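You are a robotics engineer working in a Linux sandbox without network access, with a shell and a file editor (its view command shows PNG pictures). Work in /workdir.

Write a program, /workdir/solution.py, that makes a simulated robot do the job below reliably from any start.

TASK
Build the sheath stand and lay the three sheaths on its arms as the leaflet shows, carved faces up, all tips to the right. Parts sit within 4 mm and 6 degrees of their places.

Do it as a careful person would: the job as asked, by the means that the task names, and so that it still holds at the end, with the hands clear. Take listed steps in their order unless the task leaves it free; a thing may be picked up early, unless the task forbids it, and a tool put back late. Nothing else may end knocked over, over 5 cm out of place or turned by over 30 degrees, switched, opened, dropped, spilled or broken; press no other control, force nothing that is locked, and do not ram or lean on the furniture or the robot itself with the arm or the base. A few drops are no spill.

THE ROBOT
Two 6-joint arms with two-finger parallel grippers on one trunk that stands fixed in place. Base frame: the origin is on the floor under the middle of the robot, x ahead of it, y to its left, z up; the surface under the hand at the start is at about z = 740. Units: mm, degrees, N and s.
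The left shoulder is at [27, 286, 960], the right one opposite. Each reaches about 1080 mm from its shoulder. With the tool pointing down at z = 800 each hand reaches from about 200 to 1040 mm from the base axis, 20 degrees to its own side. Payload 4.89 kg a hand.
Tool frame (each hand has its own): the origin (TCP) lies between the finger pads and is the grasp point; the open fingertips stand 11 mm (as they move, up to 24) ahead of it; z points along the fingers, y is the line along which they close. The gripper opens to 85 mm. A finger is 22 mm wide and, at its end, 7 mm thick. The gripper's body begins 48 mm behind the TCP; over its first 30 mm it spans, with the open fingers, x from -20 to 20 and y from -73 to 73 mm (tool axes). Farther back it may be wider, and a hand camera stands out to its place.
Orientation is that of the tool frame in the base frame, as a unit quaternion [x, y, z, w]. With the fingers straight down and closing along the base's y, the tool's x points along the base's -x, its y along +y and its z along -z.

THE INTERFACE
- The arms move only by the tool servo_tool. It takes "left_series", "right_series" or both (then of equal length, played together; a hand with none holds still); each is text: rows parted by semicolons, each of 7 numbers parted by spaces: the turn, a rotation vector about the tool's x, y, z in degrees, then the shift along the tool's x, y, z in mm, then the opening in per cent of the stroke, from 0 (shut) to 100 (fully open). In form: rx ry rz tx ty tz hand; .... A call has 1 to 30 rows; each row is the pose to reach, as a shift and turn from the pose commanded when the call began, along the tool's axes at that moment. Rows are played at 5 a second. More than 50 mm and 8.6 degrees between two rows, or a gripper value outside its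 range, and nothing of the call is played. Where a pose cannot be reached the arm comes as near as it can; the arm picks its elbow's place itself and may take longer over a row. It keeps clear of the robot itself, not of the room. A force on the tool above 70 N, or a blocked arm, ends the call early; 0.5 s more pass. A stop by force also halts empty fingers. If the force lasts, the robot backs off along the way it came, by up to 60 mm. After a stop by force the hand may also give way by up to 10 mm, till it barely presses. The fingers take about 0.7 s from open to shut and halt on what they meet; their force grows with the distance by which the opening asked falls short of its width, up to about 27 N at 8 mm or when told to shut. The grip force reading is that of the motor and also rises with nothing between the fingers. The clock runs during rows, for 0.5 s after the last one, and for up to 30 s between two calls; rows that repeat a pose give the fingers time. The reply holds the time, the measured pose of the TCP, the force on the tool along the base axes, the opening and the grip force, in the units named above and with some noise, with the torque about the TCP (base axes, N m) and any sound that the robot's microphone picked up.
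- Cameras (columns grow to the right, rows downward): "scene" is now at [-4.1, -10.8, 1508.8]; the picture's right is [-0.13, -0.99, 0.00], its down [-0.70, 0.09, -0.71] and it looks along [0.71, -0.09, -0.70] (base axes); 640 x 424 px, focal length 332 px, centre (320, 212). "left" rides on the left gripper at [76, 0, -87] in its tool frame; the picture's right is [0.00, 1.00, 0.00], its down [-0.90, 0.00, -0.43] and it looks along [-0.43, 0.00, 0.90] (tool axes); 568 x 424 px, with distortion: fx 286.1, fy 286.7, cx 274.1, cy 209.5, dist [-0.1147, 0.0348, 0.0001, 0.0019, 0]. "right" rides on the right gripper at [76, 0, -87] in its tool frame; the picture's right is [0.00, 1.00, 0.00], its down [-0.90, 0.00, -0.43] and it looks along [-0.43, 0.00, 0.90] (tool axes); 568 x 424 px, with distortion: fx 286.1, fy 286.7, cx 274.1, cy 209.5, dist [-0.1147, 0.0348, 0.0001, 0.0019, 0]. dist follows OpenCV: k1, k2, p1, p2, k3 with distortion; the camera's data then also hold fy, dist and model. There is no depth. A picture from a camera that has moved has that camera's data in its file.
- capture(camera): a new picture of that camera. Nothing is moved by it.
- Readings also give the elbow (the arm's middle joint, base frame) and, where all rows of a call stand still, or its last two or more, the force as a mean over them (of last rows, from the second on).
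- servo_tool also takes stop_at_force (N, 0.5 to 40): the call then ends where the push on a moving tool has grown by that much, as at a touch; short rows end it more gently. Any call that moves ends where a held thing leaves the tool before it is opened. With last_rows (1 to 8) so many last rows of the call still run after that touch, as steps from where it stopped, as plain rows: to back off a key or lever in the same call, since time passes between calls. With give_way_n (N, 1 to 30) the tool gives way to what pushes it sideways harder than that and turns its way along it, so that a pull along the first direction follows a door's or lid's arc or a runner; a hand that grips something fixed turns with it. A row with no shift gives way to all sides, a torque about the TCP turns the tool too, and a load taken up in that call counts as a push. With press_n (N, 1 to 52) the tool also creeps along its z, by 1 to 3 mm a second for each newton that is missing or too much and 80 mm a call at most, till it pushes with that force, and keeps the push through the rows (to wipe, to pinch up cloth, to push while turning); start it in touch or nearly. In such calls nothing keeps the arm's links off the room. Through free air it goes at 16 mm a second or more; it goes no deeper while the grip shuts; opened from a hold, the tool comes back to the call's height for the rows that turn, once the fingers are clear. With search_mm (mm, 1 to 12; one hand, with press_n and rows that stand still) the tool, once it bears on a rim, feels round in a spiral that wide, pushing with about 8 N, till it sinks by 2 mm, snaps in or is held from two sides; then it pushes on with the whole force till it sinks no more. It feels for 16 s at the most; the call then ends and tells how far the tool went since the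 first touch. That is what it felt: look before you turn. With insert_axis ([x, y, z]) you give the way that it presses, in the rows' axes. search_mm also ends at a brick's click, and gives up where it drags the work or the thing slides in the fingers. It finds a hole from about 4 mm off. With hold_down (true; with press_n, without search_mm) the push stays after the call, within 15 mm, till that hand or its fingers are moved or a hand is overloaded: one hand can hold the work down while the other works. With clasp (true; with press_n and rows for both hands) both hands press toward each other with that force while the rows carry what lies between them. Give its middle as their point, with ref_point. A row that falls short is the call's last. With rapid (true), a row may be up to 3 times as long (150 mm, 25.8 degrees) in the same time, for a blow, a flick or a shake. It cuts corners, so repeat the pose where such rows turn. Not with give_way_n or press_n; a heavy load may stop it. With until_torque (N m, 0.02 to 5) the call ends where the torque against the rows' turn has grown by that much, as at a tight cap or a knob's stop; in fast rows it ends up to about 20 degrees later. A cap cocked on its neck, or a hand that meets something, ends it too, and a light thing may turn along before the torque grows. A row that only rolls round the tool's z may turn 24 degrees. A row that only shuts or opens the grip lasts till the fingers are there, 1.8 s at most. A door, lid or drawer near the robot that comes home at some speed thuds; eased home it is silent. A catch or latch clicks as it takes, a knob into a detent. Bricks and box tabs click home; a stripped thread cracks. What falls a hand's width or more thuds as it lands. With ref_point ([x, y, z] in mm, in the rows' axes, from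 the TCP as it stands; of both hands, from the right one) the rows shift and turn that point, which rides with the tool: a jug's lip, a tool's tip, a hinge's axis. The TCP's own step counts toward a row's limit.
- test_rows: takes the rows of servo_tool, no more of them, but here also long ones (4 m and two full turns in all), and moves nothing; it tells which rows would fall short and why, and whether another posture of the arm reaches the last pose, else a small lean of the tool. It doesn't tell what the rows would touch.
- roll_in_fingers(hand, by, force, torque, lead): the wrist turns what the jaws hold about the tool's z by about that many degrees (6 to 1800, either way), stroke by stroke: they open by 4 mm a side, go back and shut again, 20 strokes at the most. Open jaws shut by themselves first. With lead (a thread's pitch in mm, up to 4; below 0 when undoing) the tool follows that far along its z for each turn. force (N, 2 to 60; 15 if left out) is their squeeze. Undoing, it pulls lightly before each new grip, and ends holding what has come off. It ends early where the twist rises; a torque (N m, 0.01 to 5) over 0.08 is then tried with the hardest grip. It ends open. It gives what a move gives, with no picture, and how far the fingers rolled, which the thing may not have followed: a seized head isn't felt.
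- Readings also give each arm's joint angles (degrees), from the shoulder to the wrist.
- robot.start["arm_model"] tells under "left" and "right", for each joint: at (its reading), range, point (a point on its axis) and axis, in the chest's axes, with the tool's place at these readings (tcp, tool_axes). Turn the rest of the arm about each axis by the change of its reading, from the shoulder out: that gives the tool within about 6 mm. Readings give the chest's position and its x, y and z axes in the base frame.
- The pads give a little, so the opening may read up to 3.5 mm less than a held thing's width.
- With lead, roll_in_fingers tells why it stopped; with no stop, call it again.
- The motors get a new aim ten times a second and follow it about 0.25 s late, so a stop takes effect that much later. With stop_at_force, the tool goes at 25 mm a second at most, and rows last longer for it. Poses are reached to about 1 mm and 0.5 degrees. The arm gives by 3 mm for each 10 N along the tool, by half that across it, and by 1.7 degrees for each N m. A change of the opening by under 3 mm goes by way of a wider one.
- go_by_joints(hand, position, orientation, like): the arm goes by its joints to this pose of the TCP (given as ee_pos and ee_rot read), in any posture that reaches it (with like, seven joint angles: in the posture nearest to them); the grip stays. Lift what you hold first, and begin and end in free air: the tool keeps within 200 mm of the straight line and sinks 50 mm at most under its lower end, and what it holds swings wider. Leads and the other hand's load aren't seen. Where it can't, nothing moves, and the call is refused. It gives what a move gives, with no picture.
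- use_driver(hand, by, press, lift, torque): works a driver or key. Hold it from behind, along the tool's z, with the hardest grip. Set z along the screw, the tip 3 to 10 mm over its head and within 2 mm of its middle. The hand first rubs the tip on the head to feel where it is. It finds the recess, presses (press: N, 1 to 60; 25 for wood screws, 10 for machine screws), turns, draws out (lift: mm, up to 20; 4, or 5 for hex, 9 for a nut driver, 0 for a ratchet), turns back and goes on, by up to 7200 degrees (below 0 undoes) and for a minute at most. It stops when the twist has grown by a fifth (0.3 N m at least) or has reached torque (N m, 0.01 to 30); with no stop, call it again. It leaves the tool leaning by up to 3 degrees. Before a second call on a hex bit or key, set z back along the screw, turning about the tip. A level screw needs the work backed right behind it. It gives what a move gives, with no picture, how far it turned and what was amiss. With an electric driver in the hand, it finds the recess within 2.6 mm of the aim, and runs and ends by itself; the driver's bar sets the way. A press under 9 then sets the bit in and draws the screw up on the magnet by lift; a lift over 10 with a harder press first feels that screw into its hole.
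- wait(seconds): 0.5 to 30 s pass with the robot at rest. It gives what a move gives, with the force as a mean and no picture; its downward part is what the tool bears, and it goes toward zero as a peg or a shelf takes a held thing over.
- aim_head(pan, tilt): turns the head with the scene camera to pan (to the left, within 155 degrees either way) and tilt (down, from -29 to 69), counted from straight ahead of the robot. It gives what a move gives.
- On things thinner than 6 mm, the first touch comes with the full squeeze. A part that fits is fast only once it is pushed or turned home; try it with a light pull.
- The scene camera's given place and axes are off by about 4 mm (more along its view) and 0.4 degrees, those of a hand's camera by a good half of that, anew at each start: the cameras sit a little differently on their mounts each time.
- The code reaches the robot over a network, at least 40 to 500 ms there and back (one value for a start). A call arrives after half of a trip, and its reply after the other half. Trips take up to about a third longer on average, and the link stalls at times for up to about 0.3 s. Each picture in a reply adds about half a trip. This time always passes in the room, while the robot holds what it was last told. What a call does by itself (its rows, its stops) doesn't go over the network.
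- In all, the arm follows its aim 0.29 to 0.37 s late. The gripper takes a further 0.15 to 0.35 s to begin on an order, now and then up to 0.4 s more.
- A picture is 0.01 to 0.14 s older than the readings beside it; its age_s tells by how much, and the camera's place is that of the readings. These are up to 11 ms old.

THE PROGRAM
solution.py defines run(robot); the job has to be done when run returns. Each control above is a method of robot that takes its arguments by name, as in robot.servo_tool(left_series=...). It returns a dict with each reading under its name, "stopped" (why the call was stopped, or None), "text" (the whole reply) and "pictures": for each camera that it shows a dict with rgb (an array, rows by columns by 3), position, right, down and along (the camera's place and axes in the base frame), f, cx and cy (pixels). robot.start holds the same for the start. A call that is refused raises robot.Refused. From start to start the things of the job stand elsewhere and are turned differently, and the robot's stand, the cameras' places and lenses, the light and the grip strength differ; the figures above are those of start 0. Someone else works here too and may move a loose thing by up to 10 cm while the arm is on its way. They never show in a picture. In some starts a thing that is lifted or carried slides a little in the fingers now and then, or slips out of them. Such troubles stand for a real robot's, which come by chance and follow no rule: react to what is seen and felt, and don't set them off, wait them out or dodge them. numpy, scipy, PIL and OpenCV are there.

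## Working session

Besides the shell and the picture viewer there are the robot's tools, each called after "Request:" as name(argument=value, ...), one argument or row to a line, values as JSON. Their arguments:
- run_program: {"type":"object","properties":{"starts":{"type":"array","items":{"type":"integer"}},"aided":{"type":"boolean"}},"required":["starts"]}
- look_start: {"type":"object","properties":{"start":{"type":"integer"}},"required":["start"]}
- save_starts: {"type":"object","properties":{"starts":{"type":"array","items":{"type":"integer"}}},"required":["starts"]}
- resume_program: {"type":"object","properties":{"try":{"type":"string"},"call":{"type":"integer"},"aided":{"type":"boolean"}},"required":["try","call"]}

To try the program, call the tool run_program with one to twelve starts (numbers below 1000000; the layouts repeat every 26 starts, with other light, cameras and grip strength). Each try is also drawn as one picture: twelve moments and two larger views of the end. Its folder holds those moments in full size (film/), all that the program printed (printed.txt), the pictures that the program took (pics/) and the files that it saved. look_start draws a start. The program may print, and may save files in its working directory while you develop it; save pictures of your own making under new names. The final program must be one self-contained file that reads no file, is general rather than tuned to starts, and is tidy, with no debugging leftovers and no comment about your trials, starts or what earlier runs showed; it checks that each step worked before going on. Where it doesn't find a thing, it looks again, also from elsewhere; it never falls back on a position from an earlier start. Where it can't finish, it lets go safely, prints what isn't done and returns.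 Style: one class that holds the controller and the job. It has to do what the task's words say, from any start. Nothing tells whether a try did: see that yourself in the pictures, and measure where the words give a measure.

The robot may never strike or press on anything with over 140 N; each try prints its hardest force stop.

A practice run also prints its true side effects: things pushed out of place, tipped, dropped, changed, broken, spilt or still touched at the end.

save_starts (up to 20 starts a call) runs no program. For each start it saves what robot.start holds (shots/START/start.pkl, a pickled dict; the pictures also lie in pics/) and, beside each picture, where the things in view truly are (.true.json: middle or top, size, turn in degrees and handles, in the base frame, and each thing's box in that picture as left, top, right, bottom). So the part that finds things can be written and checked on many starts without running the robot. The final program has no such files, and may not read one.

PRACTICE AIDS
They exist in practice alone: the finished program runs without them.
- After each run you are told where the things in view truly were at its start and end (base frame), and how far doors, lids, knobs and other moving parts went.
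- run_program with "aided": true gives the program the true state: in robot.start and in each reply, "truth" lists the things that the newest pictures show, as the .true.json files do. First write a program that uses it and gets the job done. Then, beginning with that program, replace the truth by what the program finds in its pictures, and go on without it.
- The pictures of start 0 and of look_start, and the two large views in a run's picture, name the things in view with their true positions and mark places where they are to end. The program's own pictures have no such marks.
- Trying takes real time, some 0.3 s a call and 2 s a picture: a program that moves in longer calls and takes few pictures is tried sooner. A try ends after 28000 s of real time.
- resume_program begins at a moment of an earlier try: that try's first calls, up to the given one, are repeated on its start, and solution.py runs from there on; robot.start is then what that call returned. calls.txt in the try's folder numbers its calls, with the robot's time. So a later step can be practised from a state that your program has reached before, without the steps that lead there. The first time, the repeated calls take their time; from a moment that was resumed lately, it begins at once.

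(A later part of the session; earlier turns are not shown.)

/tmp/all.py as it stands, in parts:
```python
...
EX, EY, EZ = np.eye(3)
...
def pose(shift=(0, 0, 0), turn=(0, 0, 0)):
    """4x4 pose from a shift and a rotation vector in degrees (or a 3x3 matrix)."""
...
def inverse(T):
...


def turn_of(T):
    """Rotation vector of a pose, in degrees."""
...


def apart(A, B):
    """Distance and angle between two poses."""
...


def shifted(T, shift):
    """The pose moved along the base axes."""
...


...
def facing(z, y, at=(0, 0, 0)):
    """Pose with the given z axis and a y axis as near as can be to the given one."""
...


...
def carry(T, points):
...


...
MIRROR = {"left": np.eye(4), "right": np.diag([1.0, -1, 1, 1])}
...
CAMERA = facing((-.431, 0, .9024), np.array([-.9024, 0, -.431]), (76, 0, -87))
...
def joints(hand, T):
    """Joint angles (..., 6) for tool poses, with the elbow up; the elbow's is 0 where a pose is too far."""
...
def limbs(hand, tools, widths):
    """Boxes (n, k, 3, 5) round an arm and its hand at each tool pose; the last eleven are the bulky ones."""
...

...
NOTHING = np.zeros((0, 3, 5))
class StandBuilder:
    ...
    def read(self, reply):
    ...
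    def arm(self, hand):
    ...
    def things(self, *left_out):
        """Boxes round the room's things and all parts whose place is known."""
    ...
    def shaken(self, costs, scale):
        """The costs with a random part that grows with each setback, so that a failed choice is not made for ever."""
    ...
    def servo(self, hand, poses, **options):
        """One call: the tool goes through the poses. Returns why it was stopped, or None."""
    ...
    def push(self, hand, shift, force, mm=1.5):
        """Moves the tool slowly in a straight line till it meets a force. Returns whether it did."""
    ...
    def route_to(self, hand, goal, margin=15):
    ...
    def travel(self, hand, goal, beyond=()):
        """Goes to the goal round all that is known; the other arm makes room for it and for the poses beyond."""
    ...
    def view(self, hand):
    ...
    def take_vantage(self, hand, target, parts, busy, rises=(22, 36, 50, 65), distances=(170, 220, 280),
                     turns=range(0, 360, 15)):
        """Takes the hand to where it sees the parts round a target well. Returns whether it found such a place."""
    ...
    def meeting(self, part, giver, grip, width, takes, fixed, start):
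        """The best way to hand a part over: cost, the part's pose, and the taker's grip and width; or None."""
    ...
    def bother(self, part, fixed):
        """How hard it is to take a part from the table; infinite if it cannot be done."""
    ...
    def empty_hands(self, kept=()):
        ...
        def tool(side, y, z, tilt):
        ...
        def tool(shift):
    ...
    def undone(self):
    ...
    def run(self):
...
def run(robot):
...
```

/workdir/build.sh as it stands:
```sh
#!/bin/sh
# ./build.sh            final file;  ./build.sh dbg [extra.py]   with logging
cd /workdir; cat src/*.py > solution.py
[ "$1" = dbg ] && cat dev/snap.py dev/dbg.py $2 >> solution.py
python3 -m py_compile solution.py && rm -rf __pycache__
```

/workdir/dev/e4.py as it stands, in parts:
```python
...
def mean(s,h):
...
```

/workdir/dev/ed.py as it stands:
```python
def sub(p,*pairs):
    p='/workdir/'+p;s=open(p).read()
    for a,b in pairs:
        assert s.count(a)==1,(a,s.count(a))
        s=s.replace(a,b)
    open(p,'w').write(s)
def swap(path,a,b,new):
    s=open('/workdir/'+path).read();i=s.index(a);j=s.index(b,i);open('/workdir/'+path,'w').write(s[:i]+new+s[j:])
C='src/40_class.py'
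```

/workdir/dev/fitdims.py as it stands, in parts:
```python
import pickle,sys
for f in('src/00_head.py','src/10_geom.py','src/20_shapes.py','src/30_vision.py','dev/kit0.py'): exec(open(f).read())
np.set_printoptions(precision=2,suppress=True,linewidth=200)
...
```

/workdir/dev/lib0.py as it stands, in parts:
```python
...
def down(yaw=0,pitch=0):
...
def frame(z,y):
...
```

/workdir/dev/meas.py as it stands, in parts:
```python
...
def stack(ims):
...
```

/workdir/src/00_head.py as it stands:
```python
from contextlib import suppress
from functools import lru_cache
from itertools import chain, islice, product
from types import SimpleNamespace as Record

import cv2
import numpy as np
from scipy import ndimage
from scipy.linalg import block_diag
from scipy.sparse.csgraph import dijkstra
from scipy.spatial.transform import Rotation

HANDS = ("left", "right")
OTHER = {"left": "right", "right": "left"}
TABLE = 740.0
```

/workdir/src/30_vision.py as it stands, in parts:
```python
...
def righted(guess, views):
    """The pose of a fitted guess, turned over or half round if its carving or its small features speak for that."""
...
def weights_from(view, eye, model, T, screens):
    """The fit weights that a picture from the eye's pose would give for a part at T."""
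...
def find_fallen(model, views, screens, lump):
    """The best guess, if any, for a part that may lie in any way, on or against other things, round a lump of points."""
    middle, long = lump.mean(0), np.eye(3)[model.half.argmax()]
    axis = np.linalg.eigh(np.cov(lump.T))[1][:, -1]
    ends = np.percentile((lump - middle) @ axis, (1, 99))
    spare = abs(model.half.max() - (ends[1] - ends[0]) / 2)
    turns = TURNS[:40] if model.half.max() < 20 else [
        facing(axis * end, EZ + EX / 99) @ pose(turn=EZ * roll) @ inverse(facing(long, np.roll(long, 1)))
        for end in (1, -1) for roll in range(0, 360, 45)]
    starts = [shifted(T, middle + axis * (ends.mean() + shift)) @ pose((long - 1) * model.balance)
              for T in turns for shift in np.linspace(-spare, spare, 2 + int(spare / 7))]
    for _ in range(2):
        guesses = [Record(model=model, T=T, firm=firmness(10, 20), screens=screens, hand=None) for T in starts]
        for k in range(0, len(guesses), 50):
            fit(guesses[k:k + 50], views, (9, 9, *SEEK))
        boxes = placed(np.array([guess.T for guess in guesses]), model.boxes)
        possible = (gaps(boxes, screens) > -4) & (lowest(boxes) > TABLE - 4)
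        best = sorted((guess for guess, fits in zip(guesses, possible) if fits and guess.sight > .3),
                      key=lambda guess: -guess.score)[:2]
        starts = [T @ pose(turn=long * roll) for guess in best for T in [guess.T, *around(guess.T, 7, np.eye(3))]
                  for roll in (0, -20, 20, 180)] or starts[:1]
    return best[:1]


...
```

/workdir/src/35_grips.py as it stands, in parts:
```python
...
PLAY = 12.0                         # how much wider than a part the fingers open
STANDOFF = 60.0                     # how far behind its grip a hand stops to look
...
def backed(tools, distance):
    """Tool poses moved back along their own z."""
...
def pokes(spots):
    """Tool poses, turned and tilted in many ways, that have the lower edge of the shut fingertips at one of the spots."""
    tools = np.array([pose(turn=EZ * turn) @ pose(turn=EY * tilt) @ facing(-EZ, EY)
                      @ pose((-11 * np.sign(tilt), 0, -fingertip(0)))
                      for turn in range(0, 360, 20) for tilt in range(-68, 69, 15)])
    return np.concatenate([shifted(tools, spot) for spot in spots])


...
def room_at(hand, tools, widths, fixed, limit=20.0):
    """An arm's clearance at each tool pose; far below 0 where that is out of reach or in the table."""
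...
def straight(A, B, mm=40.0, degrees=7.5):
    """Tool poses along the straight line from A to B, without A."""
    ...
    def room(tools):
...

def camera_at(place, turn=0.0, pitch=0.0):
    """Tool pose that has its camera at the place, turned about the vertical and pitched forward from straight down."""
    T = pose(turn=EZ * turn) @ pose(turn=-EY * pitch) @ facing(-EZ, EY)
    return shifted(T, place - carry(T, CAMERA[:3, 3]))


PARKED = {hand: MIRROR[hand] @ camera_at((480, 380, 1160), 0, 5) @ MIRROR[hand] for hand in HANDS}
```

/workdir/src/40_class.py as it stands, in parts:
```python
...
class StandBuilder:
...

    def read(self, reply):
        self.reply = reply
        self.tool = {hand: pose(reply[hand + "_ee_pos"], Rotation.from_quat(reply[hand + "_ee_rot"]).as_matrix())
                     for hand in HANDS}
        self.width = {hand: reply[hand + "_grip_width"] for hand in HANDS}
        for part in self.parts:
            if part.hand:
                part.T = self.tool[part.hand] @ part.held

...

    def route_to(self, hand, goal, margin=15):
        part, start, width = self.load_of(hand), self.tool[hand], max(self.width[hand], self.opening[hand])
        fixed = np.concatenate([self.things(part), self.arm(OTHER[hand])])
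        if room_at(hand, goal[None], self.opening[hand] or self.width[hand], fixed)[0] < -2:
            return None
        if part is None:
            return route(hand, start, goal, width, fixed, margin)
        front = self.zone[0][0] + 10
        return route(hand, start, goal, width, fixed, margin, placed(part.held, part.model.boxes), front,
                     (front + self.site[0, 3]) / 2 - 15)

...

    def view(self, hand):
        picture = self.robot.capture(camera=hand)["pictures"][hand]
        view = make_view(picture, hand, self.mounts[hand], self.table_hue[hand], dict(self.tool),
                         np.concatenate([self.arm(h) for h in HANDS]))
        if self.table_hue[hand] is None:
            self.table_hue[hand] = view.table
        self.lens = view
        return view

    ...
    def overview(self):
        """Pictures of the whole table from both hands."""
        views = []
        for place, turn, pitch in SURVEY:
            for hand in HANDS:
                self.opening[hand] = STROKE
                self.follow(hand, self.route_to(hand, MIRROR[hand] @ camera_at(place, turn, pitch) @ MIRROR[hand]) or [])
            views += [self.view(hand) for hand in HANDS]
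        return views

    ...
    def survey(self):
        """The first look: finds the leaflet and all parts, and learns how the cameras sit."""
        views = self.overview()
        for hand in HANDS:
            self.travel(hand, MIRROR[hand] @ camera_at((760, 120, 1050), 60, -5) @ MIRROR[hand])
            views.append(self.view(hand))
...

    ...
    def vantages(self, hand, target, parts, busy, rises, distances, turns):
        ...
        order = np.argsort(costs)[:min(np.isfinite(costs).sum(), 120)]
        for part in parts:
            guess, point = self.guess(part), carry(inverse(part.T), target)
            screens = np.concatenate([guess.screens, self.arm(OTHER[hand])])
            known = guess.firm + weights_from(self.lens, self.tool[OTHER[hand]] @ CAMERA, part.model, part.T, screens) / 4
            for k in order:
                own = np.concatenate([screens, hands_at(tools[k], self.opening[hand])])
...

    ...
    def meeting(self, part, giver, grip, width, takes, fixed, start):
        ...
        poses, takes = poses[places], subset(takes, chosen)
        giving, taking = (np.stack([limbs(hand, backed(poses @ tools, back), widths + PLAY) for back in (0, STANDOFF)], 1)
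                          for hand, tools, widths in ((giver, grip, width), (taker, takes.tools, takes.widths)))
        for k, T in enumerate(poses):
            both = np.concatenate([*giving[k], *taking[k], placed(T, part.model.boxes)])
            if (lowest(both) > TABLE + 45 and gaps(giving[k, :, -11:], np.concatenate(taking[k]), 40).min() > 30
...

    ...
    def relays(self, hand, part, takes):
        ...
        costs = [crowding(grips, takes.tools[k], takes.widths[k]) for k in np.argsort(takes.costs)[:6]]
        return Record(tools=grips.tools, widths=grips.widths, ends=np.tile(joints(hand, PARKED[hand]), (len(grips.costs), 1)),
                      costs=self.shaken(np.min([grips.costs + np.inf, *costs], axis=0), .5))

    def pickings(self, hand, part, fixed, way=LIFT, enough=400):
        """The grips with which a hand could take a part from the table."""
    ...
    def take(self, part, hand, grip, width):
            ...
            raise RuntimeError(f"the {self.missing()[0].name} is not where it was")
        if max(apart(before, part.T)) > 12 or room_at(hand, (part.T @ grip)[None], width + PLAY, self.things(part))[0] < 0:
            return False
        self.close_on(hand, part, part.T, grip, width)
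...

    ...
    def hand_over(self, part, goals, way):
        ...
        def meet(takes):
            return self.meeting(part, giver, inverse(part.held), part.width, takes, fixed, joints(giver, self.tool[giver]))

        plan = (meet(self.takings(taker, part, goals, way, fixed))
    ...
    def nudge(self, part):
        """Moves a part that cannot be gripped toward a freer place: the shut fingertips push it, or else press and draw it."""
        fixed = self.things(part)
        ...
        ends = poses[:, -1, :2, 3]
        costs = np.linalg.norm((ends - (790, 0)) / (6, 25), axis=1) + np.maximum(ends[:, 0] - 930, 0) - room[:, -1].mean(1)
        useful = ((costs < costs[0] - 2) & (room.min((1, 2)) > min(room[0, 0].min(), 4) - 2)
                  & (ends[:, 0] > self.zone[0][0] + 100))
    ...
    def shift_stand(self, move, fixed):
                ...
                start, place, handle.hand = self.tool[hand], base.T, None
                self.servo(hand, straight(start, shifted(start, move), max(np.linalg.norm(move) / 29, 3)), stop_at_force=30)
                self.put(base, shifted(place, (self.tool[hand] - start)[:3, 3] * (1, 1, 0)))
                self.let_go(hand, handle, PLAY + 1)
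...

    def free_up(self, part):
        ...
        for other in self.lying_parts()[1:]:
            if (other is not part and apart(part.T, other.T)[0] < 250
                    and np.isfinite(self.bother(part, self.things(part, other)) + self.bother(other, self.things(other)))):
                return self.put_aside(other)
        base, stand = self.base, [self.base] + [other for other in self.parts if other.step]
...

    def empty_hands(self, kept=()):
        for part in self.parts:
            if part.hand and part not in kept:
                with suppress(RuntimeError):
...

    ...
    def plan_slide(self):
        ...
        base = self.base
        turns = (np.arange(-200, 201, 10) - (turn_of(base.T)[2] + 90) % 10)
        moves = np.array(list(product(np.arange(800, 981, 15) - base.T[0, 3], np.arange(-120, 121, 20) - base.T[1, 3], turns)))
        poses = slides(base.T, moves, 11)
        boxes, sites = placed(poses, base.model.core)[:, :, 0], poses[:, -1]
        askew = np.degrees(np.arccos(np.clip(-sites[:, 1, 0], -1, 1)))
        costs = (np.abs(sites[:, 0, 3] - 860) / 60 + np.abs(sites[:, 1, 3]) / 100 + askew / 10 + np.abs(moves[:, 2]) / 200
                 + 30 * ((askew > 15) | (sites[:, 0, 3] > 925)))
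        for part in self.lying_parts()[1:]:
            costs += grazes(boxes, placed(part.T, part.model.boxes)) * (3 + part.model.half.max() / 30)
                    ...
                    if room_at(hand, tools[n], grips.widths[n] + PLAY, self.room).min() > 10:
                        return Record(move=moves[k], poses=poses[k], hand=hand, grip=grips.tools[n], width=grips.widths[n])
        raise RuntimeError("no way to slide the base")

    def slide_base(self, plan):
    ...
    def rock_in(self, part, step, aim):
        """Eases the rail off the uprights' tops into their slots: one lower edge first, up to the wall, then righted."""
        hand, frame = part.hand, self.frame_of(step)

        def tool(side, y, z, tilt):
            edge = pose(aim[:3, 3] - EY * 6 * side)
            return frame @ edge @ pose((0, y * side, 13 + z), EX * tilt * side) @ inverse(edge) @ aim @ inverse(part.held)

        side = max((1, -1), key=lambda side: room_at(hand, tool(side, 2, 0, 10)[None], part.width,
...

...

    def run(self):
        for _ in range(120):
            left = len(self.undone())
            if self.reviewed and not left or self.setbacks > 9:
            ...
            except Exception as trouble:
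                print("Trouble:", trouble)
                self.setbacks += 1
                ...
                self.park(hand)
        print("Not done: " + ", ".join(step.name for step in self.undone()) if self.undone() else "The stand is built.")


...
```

```bash
cd /workdir && python3 - <<'EOF'
exec(open('dev/ed.py').read())
sub('src/00_head.py',("from contextlib import suppress\n",'''"""Builds the sheath stand of the leaflet and lays the three sheaths on it.

Every part has a model of edges and boxes. The edges are fitted to the pictures of the hand cameras, which gives
the pose of a part on the table, in the fingers and on the stand; the boxes serve to plan grips and free ways.
One hand brings each part to its seat while the other one watches, and each step is inspected before the next.
Lengths are in mm, angles in degrees and forces in N; poses are 4x4 matrices in the robot's base frame.
"""
from contextlib import suppress
'''))
sub('src/30_vision.py',('"""The best guess, if any, for a part that may lie in any way, on or against other things, round a lump of points."""',
'"""The best guess, if any, for a part round a lump of points; it may lie in any way, on or against things."""'))
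sub('src/35_grips.py',('"""Tool poses, turned and tilted in many ways, that have the lower edge of the shut fingertips at one of the spots."""',
'"""Tool poses, turned and tilted in many ways, with the lower edge of the shut fingertips at one of the spots."""'),
('''PARKED = {hand: MIRROR[hand] @ camera_at((480, 380, 1160), 0, 5) @ MIRROR[hand] for hand in HANDS}''',
'''PARKED = {hand: camera_at(hand, (480, 380, 1160), 0, 5) for hand in HANDS}'''),
('''def camera_at(place, turn=0.0, pitch=0.0):
    """Tool pose that has its camera at the place, turned about the vertical and pitched forward from straight down."""
    T = pose(turn=EZ * turn) @ pose(turn=-EY * pitch) @ facing(-EZ, EY)
    return shifted(T, place - carry(T, CAMERA[:3, 3]))
''','''def camera_at(hand, place, turn, pitch):
    """Tool pose that has its camera at the place, turned about the vertical and pitched forward from straight down.

    The figures are those for the left hand; the right hand gets the mirror image.
    """
    T = pose(turn=EZ * turn) @ pose(turn=-EY * pitch) @ facing(-EZ, EY)
    return MIRROR[hand] @ shifted(T, place - carry(T, CAMERA[:3, 3])) @ MIRROR[hand]
'''))
sub(C,("self.route_to(hand, MIRROR[hand] @ camera_at(place, turn, pitch) @ MIRROR[hand]) or [])","self.route_to(hand, camera_at(hand, place, turn, pitch)) or [])"),
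("self.travel(hand, MIRROR[hand] @ camera_at((760, 120, 1050), 60, -5) @ MIRROR[hand])","self.travel(hand, camera_at(hand, (760, 120, 1050), 60, -5))"),
("""        for part in parts:
            guess, point = self.guess(part), carry(inverse(part.T), target)
            screens = np.concatenate([guess.screens, self.arm(OTHER[hand])])
            known = guess.firm + weights_from(self.lens, self.tool[OTHER[hand]] @ CAMERA, part.model, part.T, screens) / 4
""","""        other_eye = self.tool[OTHER[hand]] @ CAMERA
        for part in parts:
            guess, point = self.guess(part), carry(inverse(part.T), target)
            screens = np.concatenate([guess.screens, self.arm(OTHER[hand])])
            known = guess.firm + weights_from(self.lens, other_eye, part.model, part.T, screens) / 4
"""),
("""        giving, taking = (np.stack([limbs(hand, backed(poses @ tools, back), widths + PLAY) for back in (0, STANDOFF)], 1)
                          for hand, tools, widths in ((giver, grip, width), (taker, takes.tools, takes.widths)))
""","""        giving, taking = (
            np.stack([limbs(hand, backed(poses @ tools, back), widths + PLAY) for back in (0, STANDOFF)], 1)
            for hand, tools, widths in ((giver, grip, width), (taker, takes.tools, takes.widths)))
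"""),
("""        return Record(tools=grips.tools, widths=grips.widths, ends=np.tile(joints(hand, PARKED[hand]), (len(grips.costs), 1)),
                      costs=self.shaken(np.min([grips.costs + np.inf, *costs], axis=0), .5))
""","""        return Record(tools=grips.tools, widths=grips.widths,
                      costs=self.shaken(np.min([grips.costs + np.inf, *costs], axis=0), .5),
                      ends=np.tile(joints(hand, PARKED[hand]), (len(grips.costs), 1)))
"""),
("""        if max(apart(before, part.T)) > 12 or room_at(hand, (part.T @ grip)[None], width + PLAY, self.things(part))[0] < 0:
""","""        room = room_at(hand, (part.T @ grip)[None], width + PLAY, self.things(part))[0]
        if max(apart(before, part.T)) > 12 or room < 0:
"""),
("""            return self.meeting(part, giver, inverse(part.held), part.width, takes, fixed, joints(giver, self.tool[giver]))
""","""            start = joints(giver, self.tool[giver])
            return self.meeting(part, giver, inverse(part.held), part.width, takes, fixed, start)
"""),
('"""Moves a part that cannot be gripped toward a freer place: the shut fingertips push it, or else press and draw it."""',
'"""Moves a part that cannot be gripped toward a freer place: the shut fingers push it, or press and draw it."""'),
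("""        costs = np.linalg.norm((ends - (790, 0)) / (6, 25), axis=1) + np.maximum(ends[:, 0] - 930, 0) - room[:, -1].mean(1)
""","""        costs = (np.linalg.norm((ends - (790, 0)) / (6, 25), axis=1) + np.maximum(ends[:, 0] - 930, 0)
                 - room[:, -1].mean(1))
"""),
("""                self.servo(hand, straight(start, shifted(start, move), max(np.linalg.norm(move) / 29, 3)), stop_at_force=30)
""","""                self.push(hand, move, 30, 3)
"""),
("""            if (other is not part and apart(part.T, other.T)[0] < 250
                    and np.isfinite(self.bother(part, self.things(part, other)) + self.bother(other, self.things(other)))):
""","""            if other is not part and apart(part.T, other.T)[0] < 250 and np.isfinite(
                    self.bother(part, self.things(part, other)) + self.bother(other, self.things(other))):
"""),
("""        turns = (np.arange(-200, 201, 10) - (turn_of(base.T)[2] + 90) % 10)
        moves = np.array(list(product(np.arange(800, 981, 15) - base.T[0, 3], np.arange(-120, 121, 20) - base.T[1, 3], turns)))
""","""        moves = np.array(list(product(np.arange(800, 981, 15) - base.T[0, 3], np.arange(-120, 121, 20) - base.T[1, 3],
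                                      np.arange(-200, 201, 10) - (turn_of(base.T)[2] + 90) % 10)))
"""),
("""        costs = (np.abs(sites[:, 0, 3] - 860) / 60 + np.abs(sites[:, 1, 3]) / 100 + askew / 10 + np.abs(moves[:, 2]) / 200
                 + 30 * ((askew > 15) | (sites[:, 0, 3] > 925)))
""","""        costs = (np.abs(sites[:, 0, 3] - 860) / 60 + np.abs(sites[:, 1, 3]) / 100 + askew / 10
                 + np.abs(moves[:, 2]) / 200 + 30 * ((askew > 15) | (sites[:, 0, 3] > 925)))
"""),
("""                        return Record(move=moves[k], poses=poses[k], hand=hand, grip=grips.tools[n], width=grips.widths[n])
""","""                        return Record(move=moves[k], poses=poses[k], hand=hand, grip=grips.tools[n],
                                      width=grips.widths[n])
"""),
('''"""Eases the rail off the uprights' tops into their slots: one lower edge first, up to the wall, then righted."""''',
'''"""Eases the rail from the uprights' tops into their slots: one edge first, up to the wall, then righted."""'''),
("""            return frame @ edge @ pose((0, y * side, 13 + z), EX * tilt * side) @ inverse(edge) @ aim @ inverse(part.held)
""","""            rocked = edge @ pose((0, y * side, 13 + z), EX * tilt * side) @ inverse(edge)
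            return frame @ rocked @ aim @ inverse(part.held)
"""),
("""        for hand in HANDS:
            self.take_vantage(hand, target, parts[-2:], NOTHING, (20, 35, 50), (200, 250) if len(parts) < 3 else (290, 330))
""","""        distances = (200, 250) if len(parts) < 3 else (290, 330)
        for hand in HANDS:
            self.take_vantage(hand, target, parts[-2:], NOTHING, (20, 35, 50), distances)
"""),
("""    def read(self, reply):
""",'''    def read(self, reply):
        """Takes the hands' poses and openings from a reply; what they hold goes with them."""
'''),
("""    def route_to(self, hand, goal, margin=15):
""",'''    def route_to(self, hand, goal, margin=15):
        """Tool poses of a free way to the goal for a hand and its load, or None."""
'''),
("""    def view(self, hand):
""",'''    def view(self, hand):
        """A new picture from a hand's camera."""
'''),
("""    def empty_hands(self, kept=()):
""",'''    def empty_hands(self, kept=()):
        """Lays down on the table what the hands hold, but for the kept parts."""
'''),
("""    def run(self):
""",'''    def run(self):
        """Works till the finished stand has been looked over or nothing helps, then gets the hands clear."""
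'''),
('print("Trouble:", trouble)','print("Setback:", trouble)'),
("""        print("Not done: " + ", ".join(step.name for step in self.undone()) if self.undone() else "The stand is built.")
""","""        undone = [step.name for step in self.undone()]
        print("Not done: " + ", ".join(undone) if undone else "The stand is built and the sheaths lie on it.")
"""))
EOF
awk 'length>120 {print FILENAME":"FNR": "length": "$0}' src/*.py; grep -n "camera_at" dev/*.py | grep -v src_old | cut -c1-100; ./build.sh; (timeout 560 python3 dev/runmock.py 103 104 > v/o1.txt 2>&1 & timeout 560 python3 dev/runmock.py 105 106 > v/o2.txt 2>&1; wait); cat v/o1.txt v/o2.txt
```

```text
dev/e3.py:13:    b.travel('right',camera_at((780,-90,930),15,12))
== 103: FAILED sim 657 cpu 35 rows,height,over [  314.   29560.07    40.  ]  upr:l(down 824,453) arm:l(down 674,28) fin:l(down 649,178) bas:l(slid 890,100,-90 by 114 tilt 20) upr:l upr:l>rP[NUDGE [1014.  354.]>[898. 385.]]
   !!the rail could not be taken up where it lay ['mount', 'fetch', 'pick', 'choose_grip']
    rai:l>r arm:l arm:r arm:l arm:l arm:l arm:l fin:l~[NUDGE [1058.   24.]>[1058.   24.]]
   !!the finial could not be taken up where it lay ['mount', 'fetch', 'pick', 'choose_grip']
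   [NUDGE [1058.   24.]>[1058.   24.]]
   !!the finial could not be taken up where it lay ['mount', 'fetch', 'pick', 'choose_grip']
   [NUDGE [1058.   24.]>[1058.   24.]]
   !!the finial could not be taken up where it lay ['mount', 'fetch', 'pick', 'choose_grip']
   [NUDGE [1058.   24.]>[1058.   24.]]
   !!the finial could not be taken up where it lay ['mount', 'fetch', 'pick', 'choose_grip']
   [NUDGE [1058.   24.]>[1058.   24.]]
   !!the finial could not be taken up where it lay ['mount', 'fetch', 'pick', 'choose_grip']
   [NUDGE [1058.   24.]>[1058.   24.]]
   !!the finial could not be taken up where it lay ['mount', 'fetch', 'pick', 'choose_grip']
   [NUDGE [1058.   24.]>[1058.   24.]]
   !!the finial could not be taken up where it lay ['mount', 'fetch', 'pick', 'choose_grip']
   [NUDGE [1058.   24.]>[1058.   24.]]
   !!the finial could not be taken up where it lay ['mount', 'fetch', 'pick', 'choose_grip']
   [NUDGE [1058.   24.]>[1058.   24.]]
   !!the finial could not be taken up where it lay ['mount', 'fetch', 'pick', 'choose_grip']
   [NUDGE [1058.   24.]
== 104: ok sim 710 cpu 31 rows,height,over [  536.   53437.04    68.  ]  arm:l(down 605,-72) arm:r(down 630,-322) arm:r(down 655,-147) arm:r(down 755,-372) bas:r(slid 860,-120,-90 by 93 tilt 0) upr:l>r upr:l>r~ rai:l>r arm:r arm:r arm:r arm:r arm:l arm:r>l fin:r fin:l dar:r-23>l30 red:r10~>l-40 pal:r-23>l40
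== 105: ok sim 667 cpu 22 rows,height,over [  514.  52013.1    72. ]  arm:r(down 651,107) arm:r(down 676,-143) bas:l(slid 890,-80,-90 by -7 tilt 40) upr:l upr:l>r rai:l>r arm:r arm:r arm:l arm:r arm:l arm:r fin:l fin:l dar:r9~>l-40 red:r10>l-40~ pal:r-22>l40[DROP 650,-214 up[0 0 1]] pal:l-14>r30
== 106: ok sim 665 cpu 22 rows,height,over [  518.  51390.8    75. ]  arm:r~(down 632,-188) red:r-12(down 682,-363) bas:r(slid 860,-60,-80 by 149 tilt 0) upr:r upr:l>r rai:l[DROP 761,302 up[0 1 0]] rai:l arm:l arm:r[DROP 743,-148 up[1 0 0]] arm:r arm:l arm:r arm:l arm:l[DROP 748,-192 up[0 0 1]] arm:r fin:l fin:l dar:r9>l-40 red:r-22>l40 pal:r-22>l40
```

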